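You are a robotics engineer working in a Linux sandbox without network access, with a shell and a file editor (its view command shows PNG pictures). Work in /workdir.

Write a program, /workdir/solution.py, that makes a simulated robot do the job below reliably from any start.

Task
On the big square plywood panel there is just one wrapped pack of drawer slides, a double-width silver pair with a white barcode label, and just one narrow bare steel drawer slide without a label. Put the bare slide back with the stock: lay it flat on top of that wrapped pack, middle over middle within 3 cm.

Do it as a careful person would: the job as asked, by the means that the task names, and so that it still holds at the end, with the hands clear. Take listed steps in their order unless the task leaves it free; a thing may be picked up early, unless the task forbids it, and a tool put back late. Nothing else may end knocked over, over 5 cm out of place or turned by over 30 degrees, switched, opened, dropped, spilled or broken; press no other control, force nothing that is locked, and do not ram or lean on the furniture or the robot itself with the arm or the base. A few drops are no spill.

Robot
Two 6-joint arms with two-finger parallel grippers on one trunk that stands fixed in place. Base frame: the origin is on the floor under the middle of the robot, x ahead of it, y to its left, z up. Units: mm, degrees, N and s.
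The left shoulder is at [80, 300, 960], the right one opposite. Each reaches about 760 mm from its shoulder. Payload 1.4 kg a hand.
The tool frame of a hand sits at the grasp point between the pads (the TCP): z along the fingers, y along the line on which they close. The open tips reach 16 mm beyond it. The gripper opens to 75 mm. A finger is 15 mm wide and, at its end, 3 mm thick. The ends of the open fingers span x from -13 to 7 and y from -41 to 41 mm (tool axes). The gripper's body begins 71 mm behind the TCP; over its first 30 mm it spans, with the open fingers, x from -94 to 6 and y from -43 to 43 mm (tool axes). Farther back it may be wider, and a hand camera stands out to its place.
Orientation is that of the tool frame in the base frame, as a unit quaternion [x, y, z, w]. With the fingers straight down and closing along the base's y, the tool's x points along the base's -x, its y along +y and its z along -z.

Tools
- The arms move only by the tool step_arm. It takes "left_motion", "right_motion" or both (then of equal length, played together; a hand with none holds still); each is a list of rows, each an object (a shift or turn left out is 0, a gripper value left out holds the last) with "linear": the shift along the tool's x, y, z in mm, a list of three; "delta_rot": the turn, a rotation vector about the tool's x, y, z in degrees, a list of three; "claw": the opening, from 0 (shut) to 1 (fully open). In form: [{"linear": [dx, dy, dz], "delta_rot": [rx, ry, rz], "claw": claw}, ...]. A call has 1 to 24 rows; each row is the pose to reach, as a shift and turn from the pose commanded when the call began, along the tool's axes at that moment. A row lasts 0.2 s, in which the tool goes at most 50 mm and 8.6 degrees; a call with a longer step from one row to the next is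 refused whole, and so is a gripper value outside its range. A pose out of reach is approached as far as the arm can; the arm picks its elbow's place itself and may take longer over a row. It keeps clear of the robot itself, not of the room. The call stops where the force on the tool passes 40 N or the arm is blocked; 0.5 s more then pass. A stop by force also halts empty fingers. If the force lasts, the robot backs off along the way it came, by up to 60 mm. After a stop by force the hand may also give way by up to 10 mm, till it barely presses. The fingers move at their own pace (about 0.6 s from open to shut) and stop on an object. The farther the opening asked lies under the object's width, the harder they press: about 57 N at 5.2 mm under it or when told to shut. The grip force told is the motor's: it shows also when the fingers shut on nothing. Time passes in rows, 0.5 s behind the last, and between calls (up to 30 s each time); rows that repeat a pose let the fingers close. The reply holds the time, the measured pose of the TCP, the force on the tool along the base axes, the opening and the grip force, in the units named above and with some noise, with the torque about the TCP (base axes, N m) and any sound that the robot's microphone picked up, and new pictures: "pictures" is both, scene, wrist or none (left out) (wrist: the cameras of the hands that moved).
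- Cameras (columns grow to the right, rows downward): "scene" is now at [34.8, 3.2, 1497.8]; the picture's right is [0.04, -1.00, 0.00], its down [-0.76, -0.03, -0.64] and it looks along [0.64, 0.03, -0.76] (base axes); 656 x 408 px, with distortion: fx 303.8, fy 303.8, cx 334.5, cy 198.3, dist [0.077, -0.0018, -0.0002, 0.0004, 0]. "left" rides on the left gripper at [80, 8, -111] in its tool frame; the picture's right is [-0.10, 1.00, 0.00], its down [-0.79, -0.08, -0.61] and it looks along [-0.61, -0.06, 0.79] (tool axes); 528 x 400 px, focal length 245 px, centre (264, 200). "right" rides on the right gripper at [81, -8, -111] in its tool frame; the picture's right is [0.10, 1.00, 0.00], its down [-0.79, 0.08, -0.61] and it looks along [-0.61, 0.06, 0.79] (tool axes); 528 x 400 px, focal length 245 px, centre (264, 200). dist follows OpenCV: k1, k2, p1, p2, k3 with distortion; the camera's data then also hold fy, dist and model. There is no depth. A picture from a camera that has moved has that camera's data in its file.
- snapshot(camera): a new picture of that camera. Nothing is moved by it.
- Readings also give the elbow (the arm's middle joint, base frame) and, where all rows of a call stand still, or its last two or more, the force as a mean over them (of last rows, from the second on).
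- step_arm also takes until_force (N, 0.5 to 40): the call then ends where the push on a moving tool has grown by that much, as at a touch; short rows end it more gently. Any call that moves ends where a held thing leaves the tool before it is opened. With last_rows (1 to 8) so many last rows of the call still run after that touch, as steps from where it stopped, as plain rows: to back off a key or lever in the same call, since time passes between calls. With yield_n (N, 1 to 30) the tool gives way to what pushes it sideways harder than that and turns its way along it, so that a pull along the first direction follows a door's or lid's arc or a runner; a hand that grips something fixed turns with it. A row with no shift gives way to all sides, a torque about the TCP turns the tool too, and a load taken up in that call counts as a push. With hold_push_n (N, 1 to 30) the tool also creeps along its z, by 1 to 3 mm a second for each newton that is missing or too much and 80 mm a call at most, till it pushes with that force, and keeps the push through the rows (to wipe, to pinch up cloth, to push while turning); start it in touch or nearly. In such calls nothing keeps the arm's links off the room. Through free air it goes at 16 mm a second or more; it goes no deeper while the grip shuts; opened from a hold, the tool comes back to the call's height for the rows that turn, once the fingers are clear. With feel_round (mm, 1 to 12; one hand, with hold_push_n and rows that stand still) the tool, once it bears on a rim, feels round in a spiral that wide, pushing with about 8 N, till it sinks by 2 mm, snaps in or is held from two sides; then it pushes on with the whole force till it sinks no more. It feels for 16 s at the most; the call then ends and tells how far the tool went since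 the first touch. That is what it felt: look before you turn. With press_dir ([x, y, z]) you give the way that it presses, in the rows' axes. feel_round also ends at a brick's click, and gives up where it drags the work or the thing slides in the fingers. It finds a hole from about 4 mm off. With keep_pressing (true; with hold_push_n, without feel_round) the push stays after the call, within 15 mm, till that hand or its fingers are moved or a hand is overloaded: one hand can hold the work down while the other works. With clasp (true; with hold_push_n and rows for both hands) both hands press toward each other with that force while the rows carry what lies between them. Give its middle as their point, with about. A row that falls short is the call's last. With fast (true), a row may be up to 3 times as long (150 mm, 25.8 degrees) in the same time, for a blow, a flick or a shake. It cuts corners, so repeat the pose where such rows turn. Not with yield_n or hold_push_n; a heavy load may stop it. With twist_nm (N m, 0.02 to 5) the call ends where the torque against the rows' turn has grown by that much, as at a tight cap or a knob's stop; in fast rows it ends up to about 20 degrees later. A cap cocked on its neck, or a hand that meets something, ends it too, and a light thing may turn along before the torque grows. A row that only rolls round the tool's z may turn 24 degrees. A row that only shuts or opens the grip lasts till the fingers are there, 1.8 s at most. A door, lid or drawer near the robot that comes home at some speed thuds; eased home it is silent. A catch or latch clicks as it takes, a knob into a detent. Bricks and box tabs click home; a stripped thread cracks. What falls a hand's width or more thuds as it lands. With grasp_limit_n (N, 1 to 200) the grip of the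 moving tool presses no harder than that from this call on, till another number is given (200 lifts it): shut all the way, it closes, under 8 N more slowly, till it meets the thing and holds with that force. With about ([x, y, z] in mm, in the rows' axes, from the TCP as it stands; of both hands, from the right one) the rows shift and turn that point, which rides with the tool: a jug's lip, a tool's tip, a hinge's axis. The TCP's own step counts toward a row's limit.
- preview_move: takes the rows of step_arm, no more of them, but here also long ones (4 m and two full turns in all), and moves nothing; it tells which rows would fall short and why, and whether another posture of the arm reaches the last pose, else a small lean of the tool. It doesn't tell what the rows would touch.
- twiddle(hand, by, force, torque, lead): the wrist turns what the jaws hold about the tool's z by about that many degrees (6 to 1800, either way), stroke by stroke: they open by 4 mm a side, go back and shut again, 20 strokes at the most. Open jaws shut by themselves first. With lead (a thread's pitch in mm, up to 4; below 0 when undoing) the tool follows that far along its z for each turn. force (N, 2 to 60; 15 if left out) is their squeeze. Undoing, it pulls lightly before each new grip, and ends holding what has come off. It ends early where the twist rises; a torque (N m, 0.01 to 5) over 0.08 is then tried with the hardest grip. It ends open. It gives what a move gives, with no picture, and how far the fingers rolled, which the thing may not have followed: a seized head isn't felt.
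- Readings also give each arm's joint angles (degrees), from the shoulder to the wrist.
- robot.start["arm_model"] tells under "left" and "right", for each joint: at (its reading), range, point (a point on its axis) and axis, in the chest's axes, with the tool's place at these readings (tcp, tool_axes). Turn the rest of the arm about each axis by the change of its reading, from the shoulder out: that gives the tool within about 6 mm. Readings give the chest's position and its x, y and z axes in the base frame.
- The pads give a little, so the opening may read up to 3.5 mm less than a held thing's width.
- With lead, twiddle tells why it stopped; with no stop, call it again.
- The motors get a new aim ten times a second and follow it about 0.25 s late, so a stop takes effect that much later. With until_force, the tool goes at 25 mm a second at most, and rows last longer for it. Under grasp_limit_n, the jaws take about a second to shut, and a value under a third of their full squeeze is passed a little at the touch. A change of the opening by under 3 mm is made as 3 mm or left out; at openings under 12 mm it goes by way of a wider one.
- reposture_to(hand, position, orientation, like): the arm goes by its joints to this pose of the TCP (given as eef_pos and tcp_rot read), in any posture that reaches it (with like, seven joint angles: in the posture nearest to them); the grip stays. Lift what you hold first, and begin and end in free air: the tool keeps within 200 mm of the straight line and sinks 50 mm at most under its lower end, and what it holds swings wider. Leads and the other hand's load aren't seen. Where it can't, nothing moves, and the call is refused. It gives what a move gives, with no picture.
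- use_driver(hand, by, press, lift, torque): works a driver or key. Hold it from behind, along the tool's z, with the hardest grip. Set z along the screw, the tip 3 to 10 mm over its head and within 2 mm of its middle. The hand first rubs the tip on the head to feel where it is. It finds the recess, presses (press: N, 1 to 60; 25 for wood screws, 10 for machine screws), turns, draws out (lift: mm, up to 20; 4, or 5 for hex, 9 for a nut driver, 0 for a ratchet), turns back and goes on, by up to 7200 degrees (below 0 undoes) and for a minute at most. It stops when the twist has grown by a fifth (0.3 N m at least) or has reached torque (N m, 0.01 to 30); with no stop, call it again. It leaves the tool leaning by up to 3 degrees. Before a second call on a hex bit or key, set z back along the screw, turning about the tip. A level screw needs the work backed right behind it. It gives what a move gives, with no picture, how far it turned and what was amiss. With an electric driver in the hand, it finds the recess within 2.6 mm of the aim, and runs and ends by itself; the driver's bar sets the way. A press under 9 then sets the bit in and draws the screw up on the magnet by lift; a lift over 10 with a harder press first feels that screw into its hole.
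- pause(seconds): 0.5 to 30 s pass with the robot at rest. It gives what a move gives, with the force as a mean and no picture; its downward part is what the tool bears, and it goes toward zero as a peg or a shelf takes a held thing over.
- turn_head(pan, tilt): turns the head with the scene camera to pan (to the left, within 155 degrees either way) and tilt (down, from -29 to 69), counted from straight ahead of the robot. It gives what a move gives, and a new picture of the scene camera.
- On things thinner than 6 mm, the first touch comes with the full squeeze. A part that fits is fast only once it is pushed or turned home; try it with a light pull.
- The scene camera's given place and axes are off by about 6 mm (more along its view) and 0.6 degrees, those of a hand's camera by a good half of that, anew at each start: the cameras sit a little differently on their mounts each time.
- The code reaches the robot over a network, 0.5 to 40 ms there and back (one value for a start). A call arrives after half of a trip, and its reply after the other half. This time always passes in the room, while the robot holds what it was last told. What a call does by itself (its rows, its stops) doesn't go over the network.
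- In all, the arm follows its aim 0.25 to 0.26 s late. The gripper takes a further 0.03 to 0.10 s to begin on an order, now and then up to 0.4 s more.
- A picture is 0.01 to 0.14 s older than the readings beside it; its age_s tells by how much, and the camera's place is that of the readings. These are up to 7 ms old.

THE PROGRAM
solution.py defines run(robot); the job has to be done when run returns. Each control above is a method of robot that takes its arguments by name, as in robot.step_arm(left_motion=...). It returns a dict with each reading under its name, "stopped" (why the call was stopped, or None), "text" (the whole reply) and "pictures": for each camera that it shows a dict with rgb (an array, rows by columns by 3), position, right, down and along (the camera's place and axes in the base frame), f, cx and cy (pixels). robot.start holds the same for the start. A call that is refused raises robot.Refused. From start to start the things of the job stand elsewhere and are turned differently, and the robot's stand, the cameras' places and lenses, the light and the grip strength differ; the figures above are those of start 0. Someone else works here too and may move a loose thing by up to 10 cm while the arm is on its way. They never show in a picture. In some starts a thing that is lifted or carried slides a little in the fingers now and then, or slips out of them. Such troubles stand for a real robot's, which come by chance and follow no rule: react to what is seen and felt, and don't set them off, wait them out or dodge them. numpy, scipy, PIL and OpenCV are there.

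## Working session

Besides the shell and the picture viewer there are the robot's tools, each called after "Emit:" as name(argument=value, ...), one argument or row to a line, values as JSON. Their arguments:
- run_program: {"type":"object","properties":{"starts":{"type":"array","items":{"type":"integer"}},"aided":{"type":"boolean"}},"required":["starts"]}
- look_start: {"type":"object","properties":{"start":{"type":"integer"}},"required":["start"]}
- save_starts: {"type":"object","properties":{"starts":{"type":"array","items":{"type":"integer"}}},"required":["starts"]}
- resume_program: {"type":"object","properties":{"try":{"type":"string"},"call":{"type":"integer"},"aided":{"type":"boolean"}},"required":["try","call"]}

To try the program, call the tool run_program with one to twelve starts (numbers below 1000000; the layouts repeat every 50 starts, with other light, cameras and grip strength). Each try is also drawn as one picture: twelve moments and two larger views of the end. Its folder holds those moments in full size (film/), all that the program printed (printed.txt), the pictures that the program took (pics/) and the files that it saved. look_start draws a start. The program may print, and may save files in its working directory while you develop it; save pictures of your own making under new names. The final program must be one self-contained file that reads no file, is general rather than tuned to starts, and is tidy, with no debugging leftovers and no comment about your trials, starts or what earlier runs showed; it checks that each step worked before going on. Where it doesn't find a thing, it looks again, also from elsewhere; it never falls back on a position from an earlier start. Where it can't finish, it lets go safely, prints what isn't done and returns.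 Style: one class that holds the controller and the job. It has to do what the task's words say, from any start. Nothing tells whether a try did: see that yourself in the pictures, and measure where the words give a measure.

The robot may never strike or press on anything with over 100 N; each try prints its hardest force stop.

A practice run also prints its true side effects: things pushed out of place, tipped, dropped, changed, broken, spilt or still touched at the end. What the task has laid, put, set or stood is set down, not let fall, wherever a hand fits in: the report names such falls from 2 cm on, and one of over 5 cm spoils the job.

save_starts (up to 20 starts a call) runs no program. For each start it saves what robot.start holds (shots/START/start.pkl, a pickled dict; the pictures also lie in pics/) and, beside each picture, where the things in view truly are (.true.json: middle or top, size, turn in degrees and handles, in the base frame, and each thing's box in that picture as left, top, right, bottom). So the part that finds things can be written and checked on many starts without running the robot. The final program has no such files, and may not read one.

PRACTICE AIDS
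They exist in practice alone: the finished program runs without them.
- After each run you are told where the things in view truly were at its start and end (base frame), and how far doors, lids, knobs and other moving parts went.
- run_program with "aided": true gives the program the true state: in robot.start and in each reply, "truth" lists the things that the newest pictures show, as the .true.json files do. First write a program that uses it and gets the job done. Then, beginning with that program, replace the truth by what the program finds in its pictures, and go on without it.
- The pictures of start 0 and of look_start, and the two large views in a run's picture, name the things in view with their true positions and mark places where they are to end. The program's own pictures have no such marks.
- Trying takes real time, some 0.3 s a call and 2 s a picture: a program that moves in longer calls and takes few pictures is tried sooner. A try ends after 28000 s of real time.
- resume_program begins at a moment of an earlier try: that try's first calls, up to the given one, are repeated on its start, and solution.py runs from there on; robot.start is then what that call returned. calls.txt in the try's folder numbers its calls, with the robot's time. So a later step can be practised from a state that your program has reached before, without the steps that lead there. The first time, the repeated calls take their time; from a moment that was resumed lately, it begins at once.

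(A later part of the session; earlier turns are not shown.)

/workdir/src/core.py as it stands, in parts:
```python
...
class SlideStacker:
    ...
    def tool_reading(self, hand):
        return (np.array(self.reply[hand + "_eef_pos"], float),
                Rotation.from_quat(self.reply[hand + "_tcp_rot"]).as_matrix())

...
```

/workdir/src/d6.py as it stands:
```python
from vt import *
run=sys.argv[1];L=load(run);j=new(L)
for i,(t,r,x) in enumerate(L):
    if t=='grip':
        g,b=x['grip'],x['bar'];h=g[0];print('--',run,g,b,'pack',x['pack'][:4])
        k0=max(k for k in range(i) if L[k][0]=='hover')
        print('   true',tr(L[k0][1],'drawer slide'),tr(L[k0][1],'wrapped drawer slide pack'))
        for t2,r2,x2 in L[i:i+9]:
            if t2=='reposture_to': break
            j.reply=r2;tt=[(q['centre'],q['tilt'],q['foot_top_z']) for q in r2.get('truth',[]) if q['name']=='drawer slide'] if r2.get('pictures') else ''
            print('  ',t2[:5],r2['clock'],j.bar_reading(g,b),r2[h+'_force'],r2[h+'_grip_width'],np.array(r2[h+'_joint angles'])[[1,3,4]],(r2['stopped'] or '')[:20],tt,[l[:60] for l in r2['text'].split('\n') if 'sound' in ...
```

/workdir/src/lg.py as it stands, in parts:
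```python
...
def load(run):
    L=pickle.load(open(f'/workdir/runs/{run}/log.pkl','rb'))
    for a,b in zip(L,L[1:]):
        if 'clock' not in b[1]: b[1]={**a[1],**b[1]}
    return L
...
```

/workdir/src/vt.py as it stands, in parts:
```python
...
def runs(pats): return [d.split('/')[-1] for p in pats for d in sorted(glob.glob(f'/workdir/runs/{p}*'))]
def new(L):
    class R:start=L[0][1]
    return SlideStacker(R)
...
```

```bash
cd /workdir/src; python d6.py 025_start125; python d6.py 025_start167; python d6.py 025_start79 | head -40
```

```text
-- 025_start125 ('left', -30, 110, 45.0) [554.  -28.5 932.   90.2  -4.    0. ] pack [817.5 108.6 932.   88.6]
   true [544. -39.  90.] [812. 102. -92.]
   grip 34.1 [541.  -30.9 935.   89.4  -2.4   1.8] [-1.4, 0.3, 3.0] 45.1 [50.3 49.9 71. ]   []
   step_ 36.2 [542.5 -31.7 936.5  89.7  -4.3   0.7] [9.4, -0.2, -1.8] 45.1 [48.3 52.2 68.7]   []
   step_ 39.2 [543.6 131.9 937.2  90.2 -10.6  -0.6] [13.9, 2.1, -3.0] 45.1 [43.1 59.7 71.1]   []
   step_ 40.0 [543.5 131.8 936.8  90.2 -10.6  -0.6] [8.1, 1.4, -3.1] 45.1 [43.1 59.7 71.1]   []
   shift 40.7 [541.1 131.7 943.   89.4 -12.   -0.8] [9.6, 1.2, -4.4] 44.9 [42.  59.9 71. ]   []
   step_ 41.4 [538.  130.  940.1  89.3  -9.9  -0.6] [-8.0, -1.6, -4.5] 44.9 [43.8 57.7 73.7]   []
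   step_ 42.9 [541.8 129.4 930.8  90.5  -8.4   0.5] [-1.0, 0.6, 1.7] 44.9 [44.9 59.  72.3]   []
   step_ 43.6 [541.8 129.3 931.2  90.4  -8.8   0.8] [7.1, 2.8, 6.8] 44.9 [44.5 59.8 71.4]   []
   step_ 44.4 [541.7 129.3 931.3  90.4  -8.8   0.8] [3.2, 0.4, 5.4] 44.9 [44.5 59.8 71.5]   []
-- 025_start125 ('left', 30, 0, 45.0) [542.6 128.7 932.  -88.6   4.    0. ] pack [817.5 108.6 932.   88.6]
   true [537. 119.  91.] [812. 102. -92.]
   grip 75.2 [536.  126.4 931.2 -88.8   5.5  -0.5] [-6.8, 1.8, -0.1] 45.4 [44.8 49.9 71.2]   []
   step_ 79.7 [568.8 128.7 983.9 -88.5  22.7   0.5] [4.5, -1.0, -5.0] 45.4 [33.9 59.  57.1]   []
   step_ 82.6 [695.2 120.8 948.8 -89.7  46.4   1.5] [0.4, -0.4, -4.1] 45.4 [44.  62.  23.9] stopped in row 9 (le [([682.0, 112.0, 958.0], 40, [932.0, 985.0])] []
   step_ 83.3 [699.1 119.7 945.9 -90.   47.3   0.6] [-4.6, -0.4, -3.0] 45.4 [44.2 63.2 21.3]   []
   step_ 84.6 [705.1 118.4 945.  -90.1  49.2   0.1] [-0.2, -0.2, 0.2] 45.4 [44.3 64.7 17.7]   []
   step_ 85.3 [704.8 118.5 945.9 -90.1  49.2   0.1] [5.5, -1.9, -1.3] 45.4 [44.2 64.7 17.8]   []
   step_ 86.3 [709.4 117.4 953.4 -90.2  50.6  -0.4] [-4.6, 0.5, -2.3] 55.4 [44.2 64.1 17. ]   []
   step_ 88.4 [ 688.8  133.2 1021.2  -90.1   53.7   -1. ] [7.7, -1.9, 1.6] 55.2 [34.6 67.1 20.6]   []
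   step_ 94.0 [ 417.8  535.2 1031.4   27.4   -7.   -13. ] [-0.2, -1.0, -1.9] 55.2 [ 4.2 92.4 41.6]   []
-- 025_start125 ('left', 30, 0, 45.0) [564.8 120.8 932.  -86.4   8.    0. ] pack [817.5 108.6 932.   88.6]
   true [554. 117.  93.] [812. 102. -92.]
   grip 177.1 [541.7 117.3 930.3 -86.4   7.   -0.7] [-3.5, 0.4, 4.9] 45.6 [43.3 53.  66.2]   []
   step_ 181.7 [575.  118.  989.3 -86.6  23.1   0.2] [-9.8, 2.9, -10.9] 45.6 [35.4 55.7 57.2]   []
   over 184.8 [788.  110.3 985.6 -91.   70.1   0.2] [-17.8, 4.2, -7.5] 45.6 [55.  53.2  0. ]  [([768.0, 107.0, 993.0], 62, [963.0, 1022.0])] []
   step_ 186.5 [792.6 107.2 963.2 -91.4  68.   -0.2] [2.1, -0.8, 0.1] 45.6 [58.5 50.   1.3] stopped in row 2 (le  []
   step_ 187.6 [797.2 105.3 962.7 -91.4  70.9  -0.8] [6.8, -1.5, 2.9] 45.6 [58.7 52.4 -4.2]   []
   step_ 188.9 [799.1 105.2 961.3 -91.6  72.7  -0.7] [5.4, -0.8, 3.3] 45.6 [58.8 54.3 -7.8]   []
   step_ 190.1 [796.5 105.6 962.1 -91.5  71.   -0.3] [-7.6, 2.2, -0.6] 45.6 [58.6 52.7 -4.1]   []
   step_ 191.0 [797.5 105.7 966.6 -91.5  71.2  -0.4] [-2.5, 1.2, 1.5] 55.4 [58.6 52.  -3.7]   []
   step_ 193.1 [761.3 126.7 984.  -91.1  66.5   0.4] [3.1, -0.9, -1.3] 55.7 [47.5 63.7  0.5]   []
-- 025_start125 ('left', -30, 110, 45.0) [636.2 120.9 932.  105.1  -4.    0. ] pack [814.  108.7 932.   88.4]
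   true [625. 115. 104.] [809. 102. -92.]
   grip 319.4 [626.7 117.6 933.8 105.   -2.2   1.1] [5.7, 1.2, 6.0] 44.9 [58.  35.3 78.7]   []
   step_ 321.4 [625.4 116.4 941.5 105.1  -8.6   0.6] [15.2, 2.8, -0.4] 44.9 [47.5 52.5 65.5]   []
   step_ 323.7 [562.3 203.2 939.6 105.4  -4.6  -0.4] [9.1, 3.2, -3.1] 44.9 [40.  64.6 71.3]   []
   step_ 324.5 [562.3 203.1 939.4 105.4  -4.6  -0.4] [7.3, 1.4, -4.2] 44.9 [40.  64.6 71.3]   []
   shift 325.2 [561.4 204.  940.7 105.1  -5.3  -0.5] [6.2, 1.9, -4.7] 44.9 [39.4 65.1 70.8]   []
   step_ 325.9 [561.2 204.4 938.6 105.2  -5.   -0.5] [-11.1, -5.7, -6.1] 44.9 [39.6 65.4 70.6]   []
   step_ 327.4 [561.2 203.9 930.4 105.1  -5.    0.3] [4.3, 1.6, 4.8] 44.9 [39.8 67.6 68.4]   []
   step_ 328.1 [561.  202.9 931.  105.1  -5.1   0.7] [5.6, 3.2, 8.3] 44.9 [39.8 67.9 68. ]   []
   step_ 328.9 [560.9 203.1 931.2 105.1  -5.1   0.7] [3.1, 2.2, 5.9] 44.9 [39.8 67.9 68.1]   []
-- 025_start125 ('left', 30, 0, 45.0) [567.1 205.4 932.  -74.2   4.    0. ] pack [814.  108.7 932.   88.4]
   true [560. 197. 104.] [809. 102. -92.]
   grip 358.6 [558.2 203.6 934.3 -74.    2.4  -0.9] [5.1, 0.8, 6.0] 44.9 [46.5 46.5 72.6]   []
   step_ 363.1 [584.9 203.1 989.6 -74.3  21.3   0.5] [9.0, -1.0, -2.1] 44.9 [33.4 58.4 57.2]   []
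   step_ 367.2 [800.1 110.5 963.8 -90.2  71.4  -0.7] [2.4, -0.7, -0.1] 44.9 [59.  52.1 -4.7] stopped in row 15 (l [([782.0, 103.0, 973.0], 111, [947.0, 999.0])] []
   step_ 368.3 [804.4 109.  962.5 -90.7  74.2  -0.6] [-4.2, 1.0, 2.6] 44.9 [59.7 53.5 -9.2]   []
   step_ 369.6 [807.5 107.8 961.1 -90.9  76.   -0.7] [-8.8, 1.9, 4.0] 44.9 [ 60.4  54.3 -12.3]   []
   step_ 370.8 [806.5 106.6 963.7 -91.   75.5  -0.7] [7.8, -1.6, -0.7] 44.9 [ 60.2  53.6 -10.9]   []
   step_ 372.5 [808.2 107.  967.9 -91.1  76.4  -1.1] [-0.6, 0.1, 0.5] 54.7 [ 60.2  53.5 -11.9]   ['left hand out of reach, approached as far as the arm can: ro']
   step_ 374.8 [773.9 131.3 996.4 -90.9  75.3  -0.8] [7.4, -1.7, -0.4] 55.0 [ 47.5  69.5 -14. ]   []
   step_ 380.2 [ 510.   550.5 1027.8    6.9   10.4  -17.7] [2.5, 1.9, -0.2] 55.0 [17.  81.4 33.4]   []
-- 025_start125 ('left', 20, -195, 45.0) [618.5  79.3 932.  -62.1   0.    0. ] pack [814.  108.6 932.   88.4]
   true [609.  68. 117.] [809. 102. -92.]
   grip 728.7 [609.8  79.9 935.5 -62.2   0.6  -0.6] [-7.5, -1.0, 1.6] 44.9 [37.5 60.6 70.3]   []
   step_ 730.2 [609.   78.1 940.6 -62.4   1.3  -0.1] [2.7, -0.4, -4.2] 44.9 [37.5 59.  71.7]   []
   step_ 732.1 [564.8 166.4 939.2 -62.3  -0.5   0.5] [8.8, 1.4, -1.2] 44.9 [29.5 71.2 73. ]   []
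   step_ 732.9 [564.8 166.5 939.  -62.3  -0.5   0.5] [7.2, 0.3, -1.8] 44.9 [29.5 71.2 73. ]   []
   shift 733.6 [562.7 168.7 941.  -62.1  -0.4   0.7] [1.3, -0.3, -5.2] 44.9 [29.  71.3 73.5]   []
   step_ 734.3 [563.3 168.8 936.9 -62.3   0.4  -0.4] [6.5, 2.7, -0.7] 44.9 [28.  74.7 70.1]   []
   step_ 735.6 [562.9 168.9 934.5 -62.4   1.5  -0.7] [5.9, 0.1, 7.5] 44.9 [26.7 77.5 67.5]   []
   step_ 736.3 [563.  169.2 934.2 -62.4   1.9  -0.9] [4.9, 0.8, 9.1] 44.9 [26.3 78.2 66.7]   []
   step_ 737.1 [562.8 169.  934.6 -62.5   1.9  -0.9] [3.1, 0.4, 7.4] 44.9 [26.3 78.2 66.8]   []
-- 025_start125 ('left', 30, 0, 45.0) [571.6 160.4 932.  -62.4   4.    0. ] pack [814.  109.  932.   88.4]
   true [562. 154. 116.] [809. 102. -92.]
   grip 766.7 [560.  159.2 935.3 -62.1   2.8  -0.6] [-4.0, 1.0, 2.3] 45.1 [42.4 54.  61.1]   []
   step_ 771.1 [580.4 157.6 992.1 -63.1  19.8   0.3] [-11.9, 3.6, -10.7] 44.9 [34.7 55.9 55.3]   []
   step_ 775.1 [795.1 107.8 963.3 -90.7  69.4  -0. ] [-0.8, -0.8, 0.2] 44.9 [58.5 51.  -0.9] stopped in row 15 (l [([778.0, 100.0, 972.0], 113, [947.0, 998.0])] []
   step_ 776.2 [799.2 106.  962.4 -90.9  72.4   0. ] [-3.4, 0.7, 2.6] 44.9 [58.9 53.3 -6.2]   []
   step_ 777.6 [802.  105.9 961.1 -91.1  73.8  -0. ] [-9.4, 2.3, 3.7] 44.9 [59.4 53.9 -8.6]   []
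   step_ 778.7 [801.4 106.1 962.5 -91.2  73.3   0. ] [-9.7, 3.2, -1.6] 44.9 [59.2 53.4 -7.5]   []
   step_ 780.5 [802.4 104.6 967.7 -91.2  74.4  -0.3] [-0.8, 0.5, -0.1] 54.7 [59.2 53.4 -8.5]   []
   step_ 782.6 [767.6 126.9 997.4 -90.7  71.5   1. ] [13.0, -2.5, -0.4] 55.0 [46.9 66.1 -5.7]   []
   step_ 787.9 [ 494.6  542.9 1036.4   10.1    7.1  -19.4] [0.0, -0.2, -1.1] 55.0 [12.8 85.5 32.6]   []
-- 025_start167 ('right', 35, -110, 45.0) [512.2 -84.8 932.   85.    0.    0. ] pack [730.4  73.9 932.   79.3]
   true [513. -81.  85.] [ 736.   82. -101.]
   grip 65.4 [501.6 -81.2 929.2  84.8   1.5  -0.6] [0.3, -0.7, 6.2] 44.8 [35.1 67.7 71.3]   []
   step_ 67.3 [511.4 -82.5 940.8  84.9  -0.3   0.6] [3.2, -0.3, -3.0] 44.8 [36.2 62.6 73.7]   []
   step_ 70.7 [499.8  92.3 945.3  83.8  -0.2   1.3] [1.9, 0.2, -2.8] 44.8 [43.1 50.5 66. ]   []
   step_ 71.4 [499.7  92.3 945.1  83.8  -0.2   1.4] [-2.5, -1.5, -4.9] 44.8 [43.1 50.5 66. ]   []
   shift 72.1 [497.8  97.5 943.   84.4   0.5   0.8] [-8.6, -5.4, -8.2] 44.8 [44.1 49.7 66.2]   []
   step_ 72.8 [499.2 102.2 937.8  84.8   0.3  -0.4] [8.1, 4.1, -0.6] 44.8 [43.9 52.2 63. ]   []
   step_ 74.3 [499.1 103.8 932.1  84.9  -0.3  -1.2] [0.1, 0.1, 4.1] 44.8 [42.5 56.5 59.2]   []
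   step_ 75.0 [499.1 103.9 932.3  84.9  -0.6  -1.4] [6.2, 0.9, 8.4] 44.8 [41.9 57.7 58.2]   []
   step_ 75.8 [499.  103.9 932.3  84.9  -0.6  -1.4] [3.1, -1.2, 6.1] 44.8 [41.9 57.6 58.2]   []
-- 025_start167 ('left', 30, 0, 45.0) [493.5  99.1 932.  -93.5   0.    0. ] pack [730.4  73.9 932.   79.3]
   true [497. 106.  87.] [ 736.   82. -101.]
   grip 106.8 [494.1  98.3 933.7 -93.2   0.   -0.5] [-7.8, 0.8, 0.0] 45.1 [43.  52.5 75.6]   []
   step_ 110.9 [526.4  98.2 985.1 -93.2  16.6   0. ] [-3.3, 0.3, -7.6] 44.8 [33.  58.5 64. ]   []
   step_ 113.7 [708.7  75.3 993.  -99.2  54.8   0. ] [-3.9, 0.6, -5.6] 44.8 [45.1 56.1 21.8]  [([696.0, 83.0, 1003.0], 53, [978.0, 1029.0])] []
   step_ 114.7 [ 727.2   68.5 1031.4 -100.3   63.4   -0.2] [8.7, -1.9, -0.4] 59.9 [44.7 55.2 15.2]   []
   step_ 120.2 [ 496.6  514.6 1054.8    4.7    5.5  -17.5] [8.1, 3.0, 4.4] 59.9 [13.3 79.2 41.2]   []
   step_ 124.4 [ 233.4  568.2 1036.5   86.4  -17.7    5.4] [1.4, 1.8, 2.5] 59.9 [-8.2 97.  61.9]   []
-- 025_start167 ('right', 35, -225, 45.0) [578.2  96.3 932.   79.    0.    0. ] pack [730.4  73.8 932.   79.3]
   true [580. 106.  79.] [ 736.   82. -101.]
   grip 182.5 [577.   96.  932.2  77.7   1.5  -0.7] [2.6, 0.3, 6.0] 45.1 [43.1 54.7 66.5]   []
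   step_ 184.2 [577.5  95.3 936.4  77.5   1.4  -0.1] [-1.2, 0.1, -6.0] 44.8 [43.3 52.7 68.3]   []
   step_ 185.7 [521.8 121.8 940.3  76.1   0.9   0.8] [10.7, 1.5, -0.5] 44.8 [27.2 77.  55.9]   []
   step_ 186.4 [521.7 121.8 940.1  76.1   0.9   0.8] [7.2, 1.4, -1.4] 44.8 [27.3 77.  55.9]   []
   shift 187.2 [518.5 125.3 942.7  76.5   0.3   0.7] [4.5, -0.4, -2.5] 44.8 [26.7 77.4 55.5]   []
   step_ 187.9 [519.6 126.1 932.1  76.5  -0.3   0.4] [6.7, 0.7, -1.6] 44.8 [26.4 80.6 51.8]   []
   step_ 189.2 [517.8 127.1 932.4  77.6  -2.3  -0.6] [5.2, -0.8, 6.1] 44.8 [25.2 83.5 48.7]   []
   step_ 189.9 [517.8 127.2 932.2  77.6  -2.6  -0.8] [4.6, -1.5, 9.2] 44.8 [24.9 84.3 47.8]   []
   step_ 190.6 [517.8 127.1 932.4  77.6  -2.6  -0.8] [4.4, -0.2, 7.8] 44.8 [24.9 84.3 47.8]   []
-- 025_start167 ('left', 20, 0, 45.0) [ 509.3  126.6  932.  -102.3    8.     0. ] pack [730.4  73.8 932.   79.3]
   true [514. 138.  78.] [ 736.   82. -101.]
   grip 219.2 [ 509.4  125.5  934.5 -101.7    8.1   -0.4] [1.7, -0.9, 4.9] 45.4 [39.6 56.4 73.3]   []
   step_ 223.4 [ 529.1  123.   989.  -101.5   22.7   -0.2] [-2.1, 1.2, -6.5] 45.1 [28.1 65.2 61.4]   []
   step_ 227.0 [713.8  76.  958.5 -99.6  52.   -0.8] [-2.1, -0.1, -1.2] 45.1 [49.2 53.7 23.2] stopped in row 13 (l [([705.0, 89.0, 969.0], 46, [948.0, 990.0])] []
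   step_ 228.0 [ 720.6   73.7  958.3 -100.2   54.4   -0.4] [2.6, -1.7, 1.4] 45.1 [49.3 55.4 19.1]   []
   step_ 229.5 [ 727.3   71.7  957.2 -100.1   56.8   -0.5] [-5.9, 1.2, 1.3] 45.1 [49.4 57.5 14.6]   []
   step_ 230.6 [ 722.9   72.5  958.  -100.    55.4   -0.4] [-8.1, 3.2, -3.4] 45.1 [49.3 56.4 17.3]   []
   step_ 231.3 [ 725.4   71.5  965.9 -100.2   56.3   -0.5] [-6.4, 1.4, -1.6] 55.2 [49.4 55.1 17.8]   []
   step_ 233.6 [ 700.1   86.8 1013.4 -100.    56.1   -0.1] [7.4, -2.2, 2.2] 55.2 [40.7 59.2 22.4]   []
   step_ 239.0 [ 446.8  526.7 1035.2   18.8    0.6  -22.9] [5.8, 3.5, 1.8] 55.2 [ 8.  88.  41.9]   []
-- 025_start167 ('right', 35, -225, 45.0) [574.1 106.7 932.   83.3  -4.    0. ] pack [734.3  72.6 932.   78.3]
   true [578. 120.  82.] [ 740.   81. -102.]
   grip 297.7 [573.9 106.4 934.   82.4  -3.4  -0.8] [3.1, 1.5, 5.2] 44.8 [44.7 51.7 65.9]   []
   step_ 299.4 [573.5 107.1 937.3  82.1  -4.3  -0.1] [10.6, 2.5, -2.1] 44.8 [43.5 52.3 65.6]   []
   step_ 301.6 [516.6 169.  938.   81.2   0.7   0.8] [11.4, 2.4, 0.7] 44.8 [36.3 63.3 60.9]   []
   step_ 302.3 [516.8 168.8 937.4  81.2   0.8   0.9] [6.4, 1.2, -1.1] 44.8 [36.4 63.3 60.9]   []
   shift 303.0 [514.5 170.7 939.9  81.5   0.7   0.8] [-1.2, -2.1, -4.9] 44.8 [36.1 63.2 61.1]   []
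   step_ 303.7 [516.4 171.8 931.9  81.5  -0.1   0.3] [7.8, -0.1, 0.4] 44.8 [35.5 66.9 57.2]   []
   step_ 305.2 [515.7 171.9 932.   81.6  -1.2  -0.3] [-2.1, -1.9, 2.9] 44.8 [34.  69.8 54.5]   []
   step_ 305.9 [516.  171.9 932.3  81.6  -1.4  -0.4] [5.7, -0.9, 11.4] 44.8 [33.9 70.2 54.1]   []
   step_ 306.6 [515.5 172.1 932.9  81.7  -1.3  -0.5] [3.2, -0.1, 7.7] 44.8 [33.8 70.3 54. ]   []
-- 025_start167 ('left', -5, 0, 45.0) [511.7 178.7 932.   81.9  -4.    0. ] pack [734.3  72.6 932.   78.3]
   true [514. 185.  82.] [ 740.   81. -102.]
   grip 334.2 [514.8 179.  932.   82.2  -2.8   0. ] [-6.7, 0.4, 0.9] 45.1 [44.5 50.7 81.9]   []
   step_ 338.4 [535.5 176.2 984.   82.2 -20.6   0. ] [-0.6, 0.5, -7.9] 45.1 [28.9 66.3 64.1]   []
   over 341.7 [735.6  74.3 982.5  78.9 -59.5   0.3] [-13.7, 3.9, -8.9] 45.1 [51.4 51.2 17.8]  [([721.0, 84.0, 990.0], 56, [962.0, 1017.0])] []
   step_ 343.1 [741.4  71.5 962.9  78.8 -56.8   0.7] [-18.3, 5.6, -7.8] 45.1 [56.5 44.2 22.4]   []
   step_ 346.4 [743.1  71.1 958.6  78.7 -57.5   0.7] [-13.6, 4.3, 0.5] 45.1 [56.3 46.  20.1]   []
   set 347.1 [743.1  70.9 959.1  78.9 -57.2   0.6] [-10.7, 2.9, 0.0] 45.1 [56.6 45.  20.9]   []
   step_ 348.4 [745.9  71.2 964.9  78.8 -58.3   0.8] [4.3, -1.2, 1.1] 54.9 [56.5 44.9 20. ]   ['left hand out of reach, approached as far as the arm can: ro']
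   step_ 350.6 [713.2  80.3 985.6  78.9 -57.4   0.7] [5.2, -1.1, 0.4] 54.9 [45.7 59.2 17.7]   []
   step_ 356.0 [ 402.2  563.1 1030.6   96.3  -29.   -28.3] [0.7, -0.6, -1.5] 54.9 [ 6.1 88.1 49.7]   []
-- 025_start79 ('right', -25, 0, 45.0) [ 511.  -114.6  932.   -89.6    0.     0. ] pack [731.6 -23.7 932.   84.1]
   true [ 500. -105.   90.] [719. -13.  84.]
   grip 30.4 [ 502.1 -112.9  928.6  -89.6    0.9    1.2] [0.0, -1.0, 2.7] 44.8 [39.4 66.9 68.4]   []
   step_ 34.6 [ 538.1 -102.2 1011.8  -89.1   19.3    2.7] [-1.1, -0.4, 0.5] 0.0 [31.  63.9 61.1] stopped in row 16 (r  []
   step_ 35.8 [ 538.1 -102.3 1011.8  -89.1   19.3    2.7] [-2.2, -0.6, -1.2] 54.7 [31.  63.9 61.1]   []
   step_ 37.9 [ 526.1 -116.8 1076.8  -89.3   19.9    2.5] [-7.7, 0.6, -3.8] 54.7 [32.4 46.1 77.6]   []
   step_ 43.3 [ 342.8 -531.1 1058.9 -105.2   28.6  -36.6] [5.8, -3.4, 5.0] 54.7 [ 2.  82.3 69.4]   []
   step_ 45.2 [ 228.4 -575.8 1049.  -104.2   20.5  -47.2] [2.2, -2.7, 2.1] 54.7 [-7.4 93.3 66.5]   []
-- 025_start79 ('right', -25, 0, 45.0) [ 535.  -119.4  932.   -90.3    0.     0. ] pack [731.6 -23.7 932.   84.1]
   true [ 524. -109.   90.] [719. -13.  84.]
   grip 64.4 [ 528.1 -119.1  928.4  -90.4    0.7    0.8] [-0.9, 0.1, 1.9] 44.9 [46.7 54.4 74.1]   []
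   step_ 68.2 [ 537.2 -117.3  983.1  -90.8   16.7   -0.6] [-2.2, -0.6, -7.2] 44.8 [32.  66.8 60.6]   []
   step_ 71.9 [717.9 -30.1 972.7 -97.3  54.8  -1.1] [0.8, 1.0, -1.0] 44.8 [51.4 53.4 17.2] stopped in row 13 (r [([709.0, -20.0, 982.0], 52, [947.0, 1016.0])] []
   step_ 73.2 [722.  -28.2 958.3 -96.8  56.3   1.4] [8.3, 3.5, 5.3] 44.8 [51.5 58.9  9.1]   []
   step_ 74.6 [724.1 -28.2 957.5 -96.7  57.9   1.2] [2.9, 0.7, 6.7] 44.8 [51.5 60.1  6.7]   []
   step_ 75.8 [722.8 -27.6 957.4 -96.9  57.    1.3] [-14.7, -5.8, -1.3] 44.8 [51.6 59.4  8.1]   []
   step_ 78.0 [725.9 -28.7 962.9 -97.   57.8   1.9] [0.2, -0.3, 0.3] 54.7 [51.5 59.1  7.3]   []
   step_ 80.2 [693.4 -40.8 997.2 -96.7  56.8  -0.3] [12.9, 3.9, 0.5] 54.7 [41.7 66.6 11.7]   []
   step_ 85.5 [ 420.6 -562.4 1036.2 -114.1   42.9  -40.7] [1.6, 0.6, -0.5] 54.7 [ 5.4 89.1 46.8]   []
-- 025_start79 ('right', 35, 0, 45.0) [506.6 -26.2 932.   85.6   0.    0. ] pack [736.2 -23.8 932.   83.8]
   true [498. -17.  86.] [723. -13.  84.]
   grip 205.6 [499.3 -24.2 934.2  85.5   0.4  -0.2] [-5.7, -2.2, 2.0] 44.8 [45.5 49.7 65.8]   []
   step_ 210.1 [533.5 -27.6 987.1  84.9 -17.2   0.9] [-8.3, -4.9, -11.8] 44.8 [37.3 53.3 57. ]   []
   over 213.1 [725.4 -23.1 981.4  83.9 -59.7   1. ] [-12.7, -6.2, -9.3] 44.8 [51.  53.3 11. ]  [([712.0, -12.0, 988.0], 59, [955.0, 1022.0])] []
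   step_ 214.2 [731.7 -20.2 963.9  83.9 -56.7  -0.5] [-16.5, -6.6, -8.6] 44.8 [55.1 48.1 13.6]   []
   step_ 217.4 [733.1 -18.7 958.4  83.9 -57.4  -0.8] [-2.0, -0.8, 3.9] 44.8 [55.2 49.7 11.2]   []
   set 218.1 [733.  -18.8 958.3  83.9 -57.   -0.7] [-9.5, -4.9, -0.6] 44.8 [55.4 49.  11.9]   []
   step_ 219.5 [735.2 -17.3 964.   84.1 -58.   -1.1] [-1.9, -0.6, 1.0] 54.7 [55.3 49.  11. ]   ['right hand out of reach, approached as far as the arm can: r']
   step_ 221.6 [704.8 -38.5 983.1  84.2 -57.3  -0.6] [7.8, 3.3, 0.7] 54.7 [44.1 63.9  8.2]   []
   step_ 227.0 [ 464.6 -524.9 1018.8  -18.2   -4.7   -6.1] [0.4, 0.8, -0.7] 54.7 [12.1 85.2 41.5]   []
-- 025_start79 ('right', 35, 0, 45.0) [525.3   8.2 932.   86.6  -4.    0. ] pack [735.8 -23.3 932.   83.2]
   true [514.  18.  86.] [723. -13.  83.]
   grip 319.4 [510.9  11.1 934.1  86.3  -1.8  -0.2] [3.0, 1.9, 6.0] 44.8 [53.1 36.2 68.5]   []
   step_ 322.8 [530.9  20.4 985.4  86.9 -18.9  -3.9] [-1.5, -0.7, -1.0] 0.0 [37.7 55.5 49. ] stopped in row 11 (r  []
   step_ 323.9 [530.8  20.6 985.5  86.9 -18.9  -3.9] [2.4, 1.6, 0.6] 55.0 [37.7 55.5 49. ]   []
   step_ 326.0 [ 518.6    0.4 1045.2   86.6  -18.9   -3.8] [-8.9, -2.3, -5.1] 55.0 [37.3 41.9 63.4]   []
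   step_ 331.4 [ 393.  -485.6 1060.7  -31.1    7.9    4.1] [6.1, -3.1, 4.2] 55.0 [ 6.8 76.9 65.4]   []
   step_ 334.2 [ 229.1 -562.5 1046.3  -86.    13.6    9.9] [1.7, -1.6, 1.4] 55.0 [-7.3 93.1 66.3]   []
-- 025_start79 ('right', 35, 0, 45.0) [523.5   9.5 932.   86.5  -8.    0. ] pack [735.8 -23.3 932.   83.2]
   true [513.  18.  86.] [723. -13.  83.]
```

```bash
cd /workdir; ls runs/025_start125 | head -20; head -c 1500 runs/025_start125/calls.txt; cat src/vt.py; grep -l "blocked" runs/*/printed.txt | while read f; do echo $f $(grep -c "blocked (hand" $f) $(grep -c "blocked;" $f) $(grep -c "force on the tool" $f); done
```

```text
calls.txt
film
film.png
log.pkl
pics
printed.txt
solution.py
1 1.4 s step_arm
2 5.9 s step_arm
3 6.6 s reposture_to
4 8.0 s step_arm
5 12.5 s step_arm
6 13.2 s reposture_to
7 14.4 s turn_head
8 24.0 s step_arm
9 25.9 s step_arm
10 27.3 s step_arm
11 28.0 s step_arm
12 29.8 s step_arm
13 30.9 s step_arm
14 31.8 s step_arm
15 32.6 s step_arm
16 34.1 s step_arm
17 36.2 s step_arm
18 39.2 s step_arm
19 40.0 s step_arm
20 40.7 s step_arm
21 41.4 s step_arm
22 42.9 s step_arm
23 43.6 s step_arm
24 44.4 s step_arm
25 46.1 s step_arm
26 48.5 s step_arm
27 53.8 s step_arm
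28 55.5 s step_arm
29 56.3 s reposture_to
30 57.3 s turn_head
31 64.7 s step_arm
32 67.2 s step_arm
33 68.6 s step_arm
34 69.3 s step_arm
35 70.9 s step_arm
36 72.0 s step_arm
37 72.8 s step_arm
38 73.5 s step_arm
39 75.2 s step_arm
40 79.7 s step_arm
41 82.6 s step_arm
42 83.3 s step_arm
43 84.6 s step_arm
44 85.3 s step_arm
45 86.3 s step_arm
46 88.4 s step_arm
47 94.0 s step_arm
48 97.0 s step_arm
49 97.8 s reposture_to
50 98.8 s turn_head
51 106.7 s step_arm
52 108.8 s step_arm
53 110.1 s step_arm
54 110.9 s step_arm
55 112.7 s step_arm
56 114.0 s step_arm
57 114.8 s step_arm
58 115.9 s step_arm
59 120.0 s step_arm
60 121.1 s step_arm
61 123.2 s step_arm
62 128.6 s step_arm
63 129.7 s step_arm
64 130.4 s reposture_to
65 131.4 s turn_head
66 139.1 s step_arm
67 140.7 s step_arm
68 142.1 s step_arm
69 142.9 s step_arm
70 144.4 s step_arm
71 145.6 s step_arm
72 146.3 s step_arm
73 147.2 s step_arm
74 148.5 s step_arm
75 149.6 s step_arm
76 151.6 s step_arm
77 156.9 s step_armimport sys,glob,time,types;sys.path.insert(0,'/workdir/src');sys.path.insert(0,'/workdir')
from show import *
M=types.ModuleType('M');exec(open('/workdir/src/core.py').read()+open('/workdir/src/see.py').read()+open('/workdir/src/job.py').read(),M.__dict__)
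globals().update({k:v for k,v in M.__dict__.items() if not k.startswith('__')})
def tr(r,name):
    t=[q for q in r.get('truth',[]) if q['name']==name]
    return np.array([*t[0]['centre'][:2],t[0]['yaw']]) if t else None
def err(b,t):
    return np.array([b[0]-t[0],b[1]-t[1],(b[3]-t[2]+90)%180-90])
def runs(pats): return [d.split('/')[-1] for p in pats for d in sorted(glob.glob(f'/workdir/runs/{p}*'))]
def new(L):
    class R:start=L[0][1]
    return SlideStacker(R)
if __name__=='__main__':
  for run in runs(sys.argv[1:]):
    L=load(run);j=new(L);out=run[4:]
    for i,(tag,r,x) in enumerate(L):
        j.reply=r
        if tag=='survey':
            t0=time.time();v=j.read_scene();ok=j.locate(v)
            es,ep=err(j.slide,tr(r,'drawer slide')),err(j.pack,tr(r,'wrapped drawer slide pack'))
            out+=f" | {'' if ok else 'FAIL '}{'ON' if j.slide[2]>940 else 'S'}{(es-ep).round().astype(int)} m{j.match:.2f}"+(f" P{ep.round().astype(int)} e{j.edge[0]:.0f} o{len(j.obstacles)}" if out.count('|')==0 else '')
        elif tag=='hover' and x['grip'][3]:
            out+=f" h:{j.disturbed(j.read_scene())} w{j.beside_slide(x['grip'],x['bar'])}/{j.match:.2f}"
    print(out.replace('[ ','[').replace('  ',' '))
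runs/010_start25/printed.txt 0 1 0
runs/011_start0/printed.txt 0 1 0
runs/011_start25/printed.txt 0 1 0
runs/012_start0/printed.txt 0 14 0
runs/012_start3/printed.txt 0 4 0
runs/023_start125/printed.txt 1 0 0
runs/024_start125/printed.txt 1 0 0
runs/025_start125/printed.txt 0 4 4
runs/025_start152/printed.txt 3 0 0
runs/025_start153/printed.txt 2 0 0
runs/025_start162/printed.txt 7 0 3
runs/025_start166/printed.txt 10 0 0
runs/025_start167/printed.txt 0 1 0
runs/025_start79/printed.txt 0 1 1
```

```bash
cd /workdir/src; cat > d7.py <<'E'
from vt import *
from scipy.spatial.transform import Rotation as Rt
for run in runs(sys.argv[1:]):
    try: L=load(run)
    except Exception: continue
    j=new(L)
    for i,(t,r,x) in enumerate(L):
        if t in('over','dragged') and x:
            h=x['grip'][0];j.reply=r;p,a=j.tool_reading(h);P,A=x['aim']
            d=P-p
            if np.linalg.norm(d)>45: print(run[4:],t,'roll',round(x['read'][4]),'lag',d.round(),round(np.linalg.norm(d)),'ang',round(np.degrees(Rt.from_matrix(a.T@A).magnitude()),1))
E
python d7.py 021 022 024 025 017 018 019 020 2>&1 | tail -70
```

```text
start27 over roll 24 lag [ 8. 10. 45.] 47 ang 8.2
start29 over roll -54 lag [16.  8. 76.] 78 ang 12.9
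start31 over roll -43 lag [16.  9. 63.] 65 ang 10.8
start32 over roll 39 lag [18. -8. 53.] 56 ang 10.3
start33 over roll -37 lag [21. 10. 52.] 57 ang 9.9
start35 over roll 39 lag [20. -7. 50.] 55 ang 10.1
start36 over roll 39 lag [ 17. -11.  51.] 55 ang 10.5
start38 over roll 60 lag [ 7.  6. 73.] 73 ang 11.3
start39 over roll 23 lag [18. -7. 42.] 47 ang 9.0
start66 dragged roll -32 lag [-36. -10. -36.] 52 ang 10.2
start66 dragged roll -16 lag [-35.  10. -28.] 46 ang 9.8
start66 over roll 71 lag [ 9.  1. 96.] 97 ang 15.4
start76 over roll -25 lag [20. 10. 49.] 54 ang 9.8
start77 over roll -33 lag [19.  8. 56.] 60 ang 10.0
start81 over roll 32 lag [ 8.  9. 49.] 50 ang 8.7
start83 over roll 33 lag [ 9. 11. 47.] 49 ang 9.1
start89 over roll 25 lag [19. -9. 41.] 46 ang 8.9
start100 dragged roll -51 lag [-32. -11. -50.] 60 ang 10.8
start100 over roll -38 lag [10. -5. 51.] 53 ang 8.8
start125 dragged roll -63 lag [-30.   8. -61.] 68 ang 12.4
start125 dragged roll 36 lag [-40.  -3. -46.] 61 ang 11.5
start125 over roll 72 lag [ 7. -4. 70.] 71 ang 12.5
start125 dragged roll -47 lag [-42.   3. -59.] 72 ang 13.6
start125 dragged roll -22 lag [-41.   5. -42.] 59 ang 11.8
start125 over roll 70 lag [ 8. -5. 89.] 89 ang 14.3
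start125 dragged roll -63 lag [-26.   4. -51.] 58 ang 10.6
start125 dragged roll -47 lag [-32.   6. -48.] 58 ang 10.5
start125 dragged roll -42 lag [-37.   1. -42.] 56 ang 10.4
start125 dragged roll -64 lag [-27.   3. -50.] 57 ang 10.9
start125 dragged roll -60 lag [-27.   3. -48.] 55 ang 10.0
start125 dragged roll -60 lag [-27.   2. -48.] 55 ang 10.3
start125 dragged roll -60 lag [-28.   2. -47.] 55 ang 10.3
start125 dragged roll -60 lag [-28.   4. -48.] 56 ang 10.2
start125 dragged roll -60 lag [-26.   4. -48.] 55 ang 10.1
start125 dragged roll -64 lag [-28.   2. -55.] 62 ang 11.3
start125 dragged roll -66 lag [-34.  -1. -67.] 75 ang 13.7
start152 dragged roll -60 lag [-34.   3. -55.] 65 ang 11.9
start152 dragged roll -58 lag [-28.   5. -46.] 54 ang 10.1
start152 dragged roll -51 lag [-34.   7. -49.] 60 ang 11.1
start152 over roll -68 lag [ 9.  0. 77.] 78 ang 14.0
start153 dragged roll 44 lag [-45.  -4. -50.] 67 ang 12.5
start153 dragged roll -17 lag [-37. -12. -25.] 47 ang 10.1
start153 over roll 74 lag [ 4.  1. 92.] 92 ang 14.9
start162 dragged roll 10 lag [-34.  -8. -33.] 48 ang 10.1
start166 dragged roll -32 lag [-37. -12. -37.] 54 ang 10.7
start166 dragged roll -41 lag [-43.   5. -47.] 64 ang 12.3
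start166 dragged roll -67 lag [-34.   7. -70.] 79 ang 13.9
start166 over roll -75 lag [-0. -7. 98.] 99 ang 15.4
start166 dragged roll 65 lag [-30.   7. -62.] 69 ang 11.7
start167 dragged roll 20 lag [-32.  -2. -35.] 48 ang 9.2
start167 dragged roll -59 lag [-33.   6. -59.] 68 ang 12.2
start167 dragged roll -65 lag [-30.   6. -61.] 68 ang 12.1
start167 over roll -59 lag [12. -7. 82.] 83 ang 13.5
start79 dragged roll 59 lag [-38.   8. -58.] 69 ang 12.7
start79 dragged roll -44 lag [-40. -11. -53.] 68 ang 12.4
start79 over roll -60 lag [14.  3. 87.] 88 ang 14.0
start79 dragged roll -60 lag [-28.  -7. -58.] 65 ang 11.4
start79 dragged roll -47 lag [-41.  11. -55.] 69 ang 13.2
start79 dragged roll 35 lag [-34.  15. -41.] 55 ang 10.8
start79 dragged roll 36 lag [-36.  14. -42.] 57 ang 11.5
start79 over roll 60 lag [13. -4. 82.] 83 ang 13.4
start52 over roll -65 lag [12. -3. 72.] 73 ang 12.7
start53 over roll 65 lag [11.  7. 89.] 90 ang 14.6
start53 over roll -73 lag [ 8.  0. 78.] 78 ang 13.2
start62 over roll 59 lag [14.  1. 77.] 78 ang 12.5
start68 over roll 25 lag [ 19. -10.  47.] 52 ang 9.5
start72 over roll 21 lag [21. -5. 43.] 48 ang 8.8
start72 dragged roll 10 lag [-44.   1. -34.] 55 ang 11.7
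start72 dragged roll 15 lag [-40.  -1. -36.] 54 ang 10.4
start72 over roll 21 lag [18. -4. 42.] 46 ang 8.5
```

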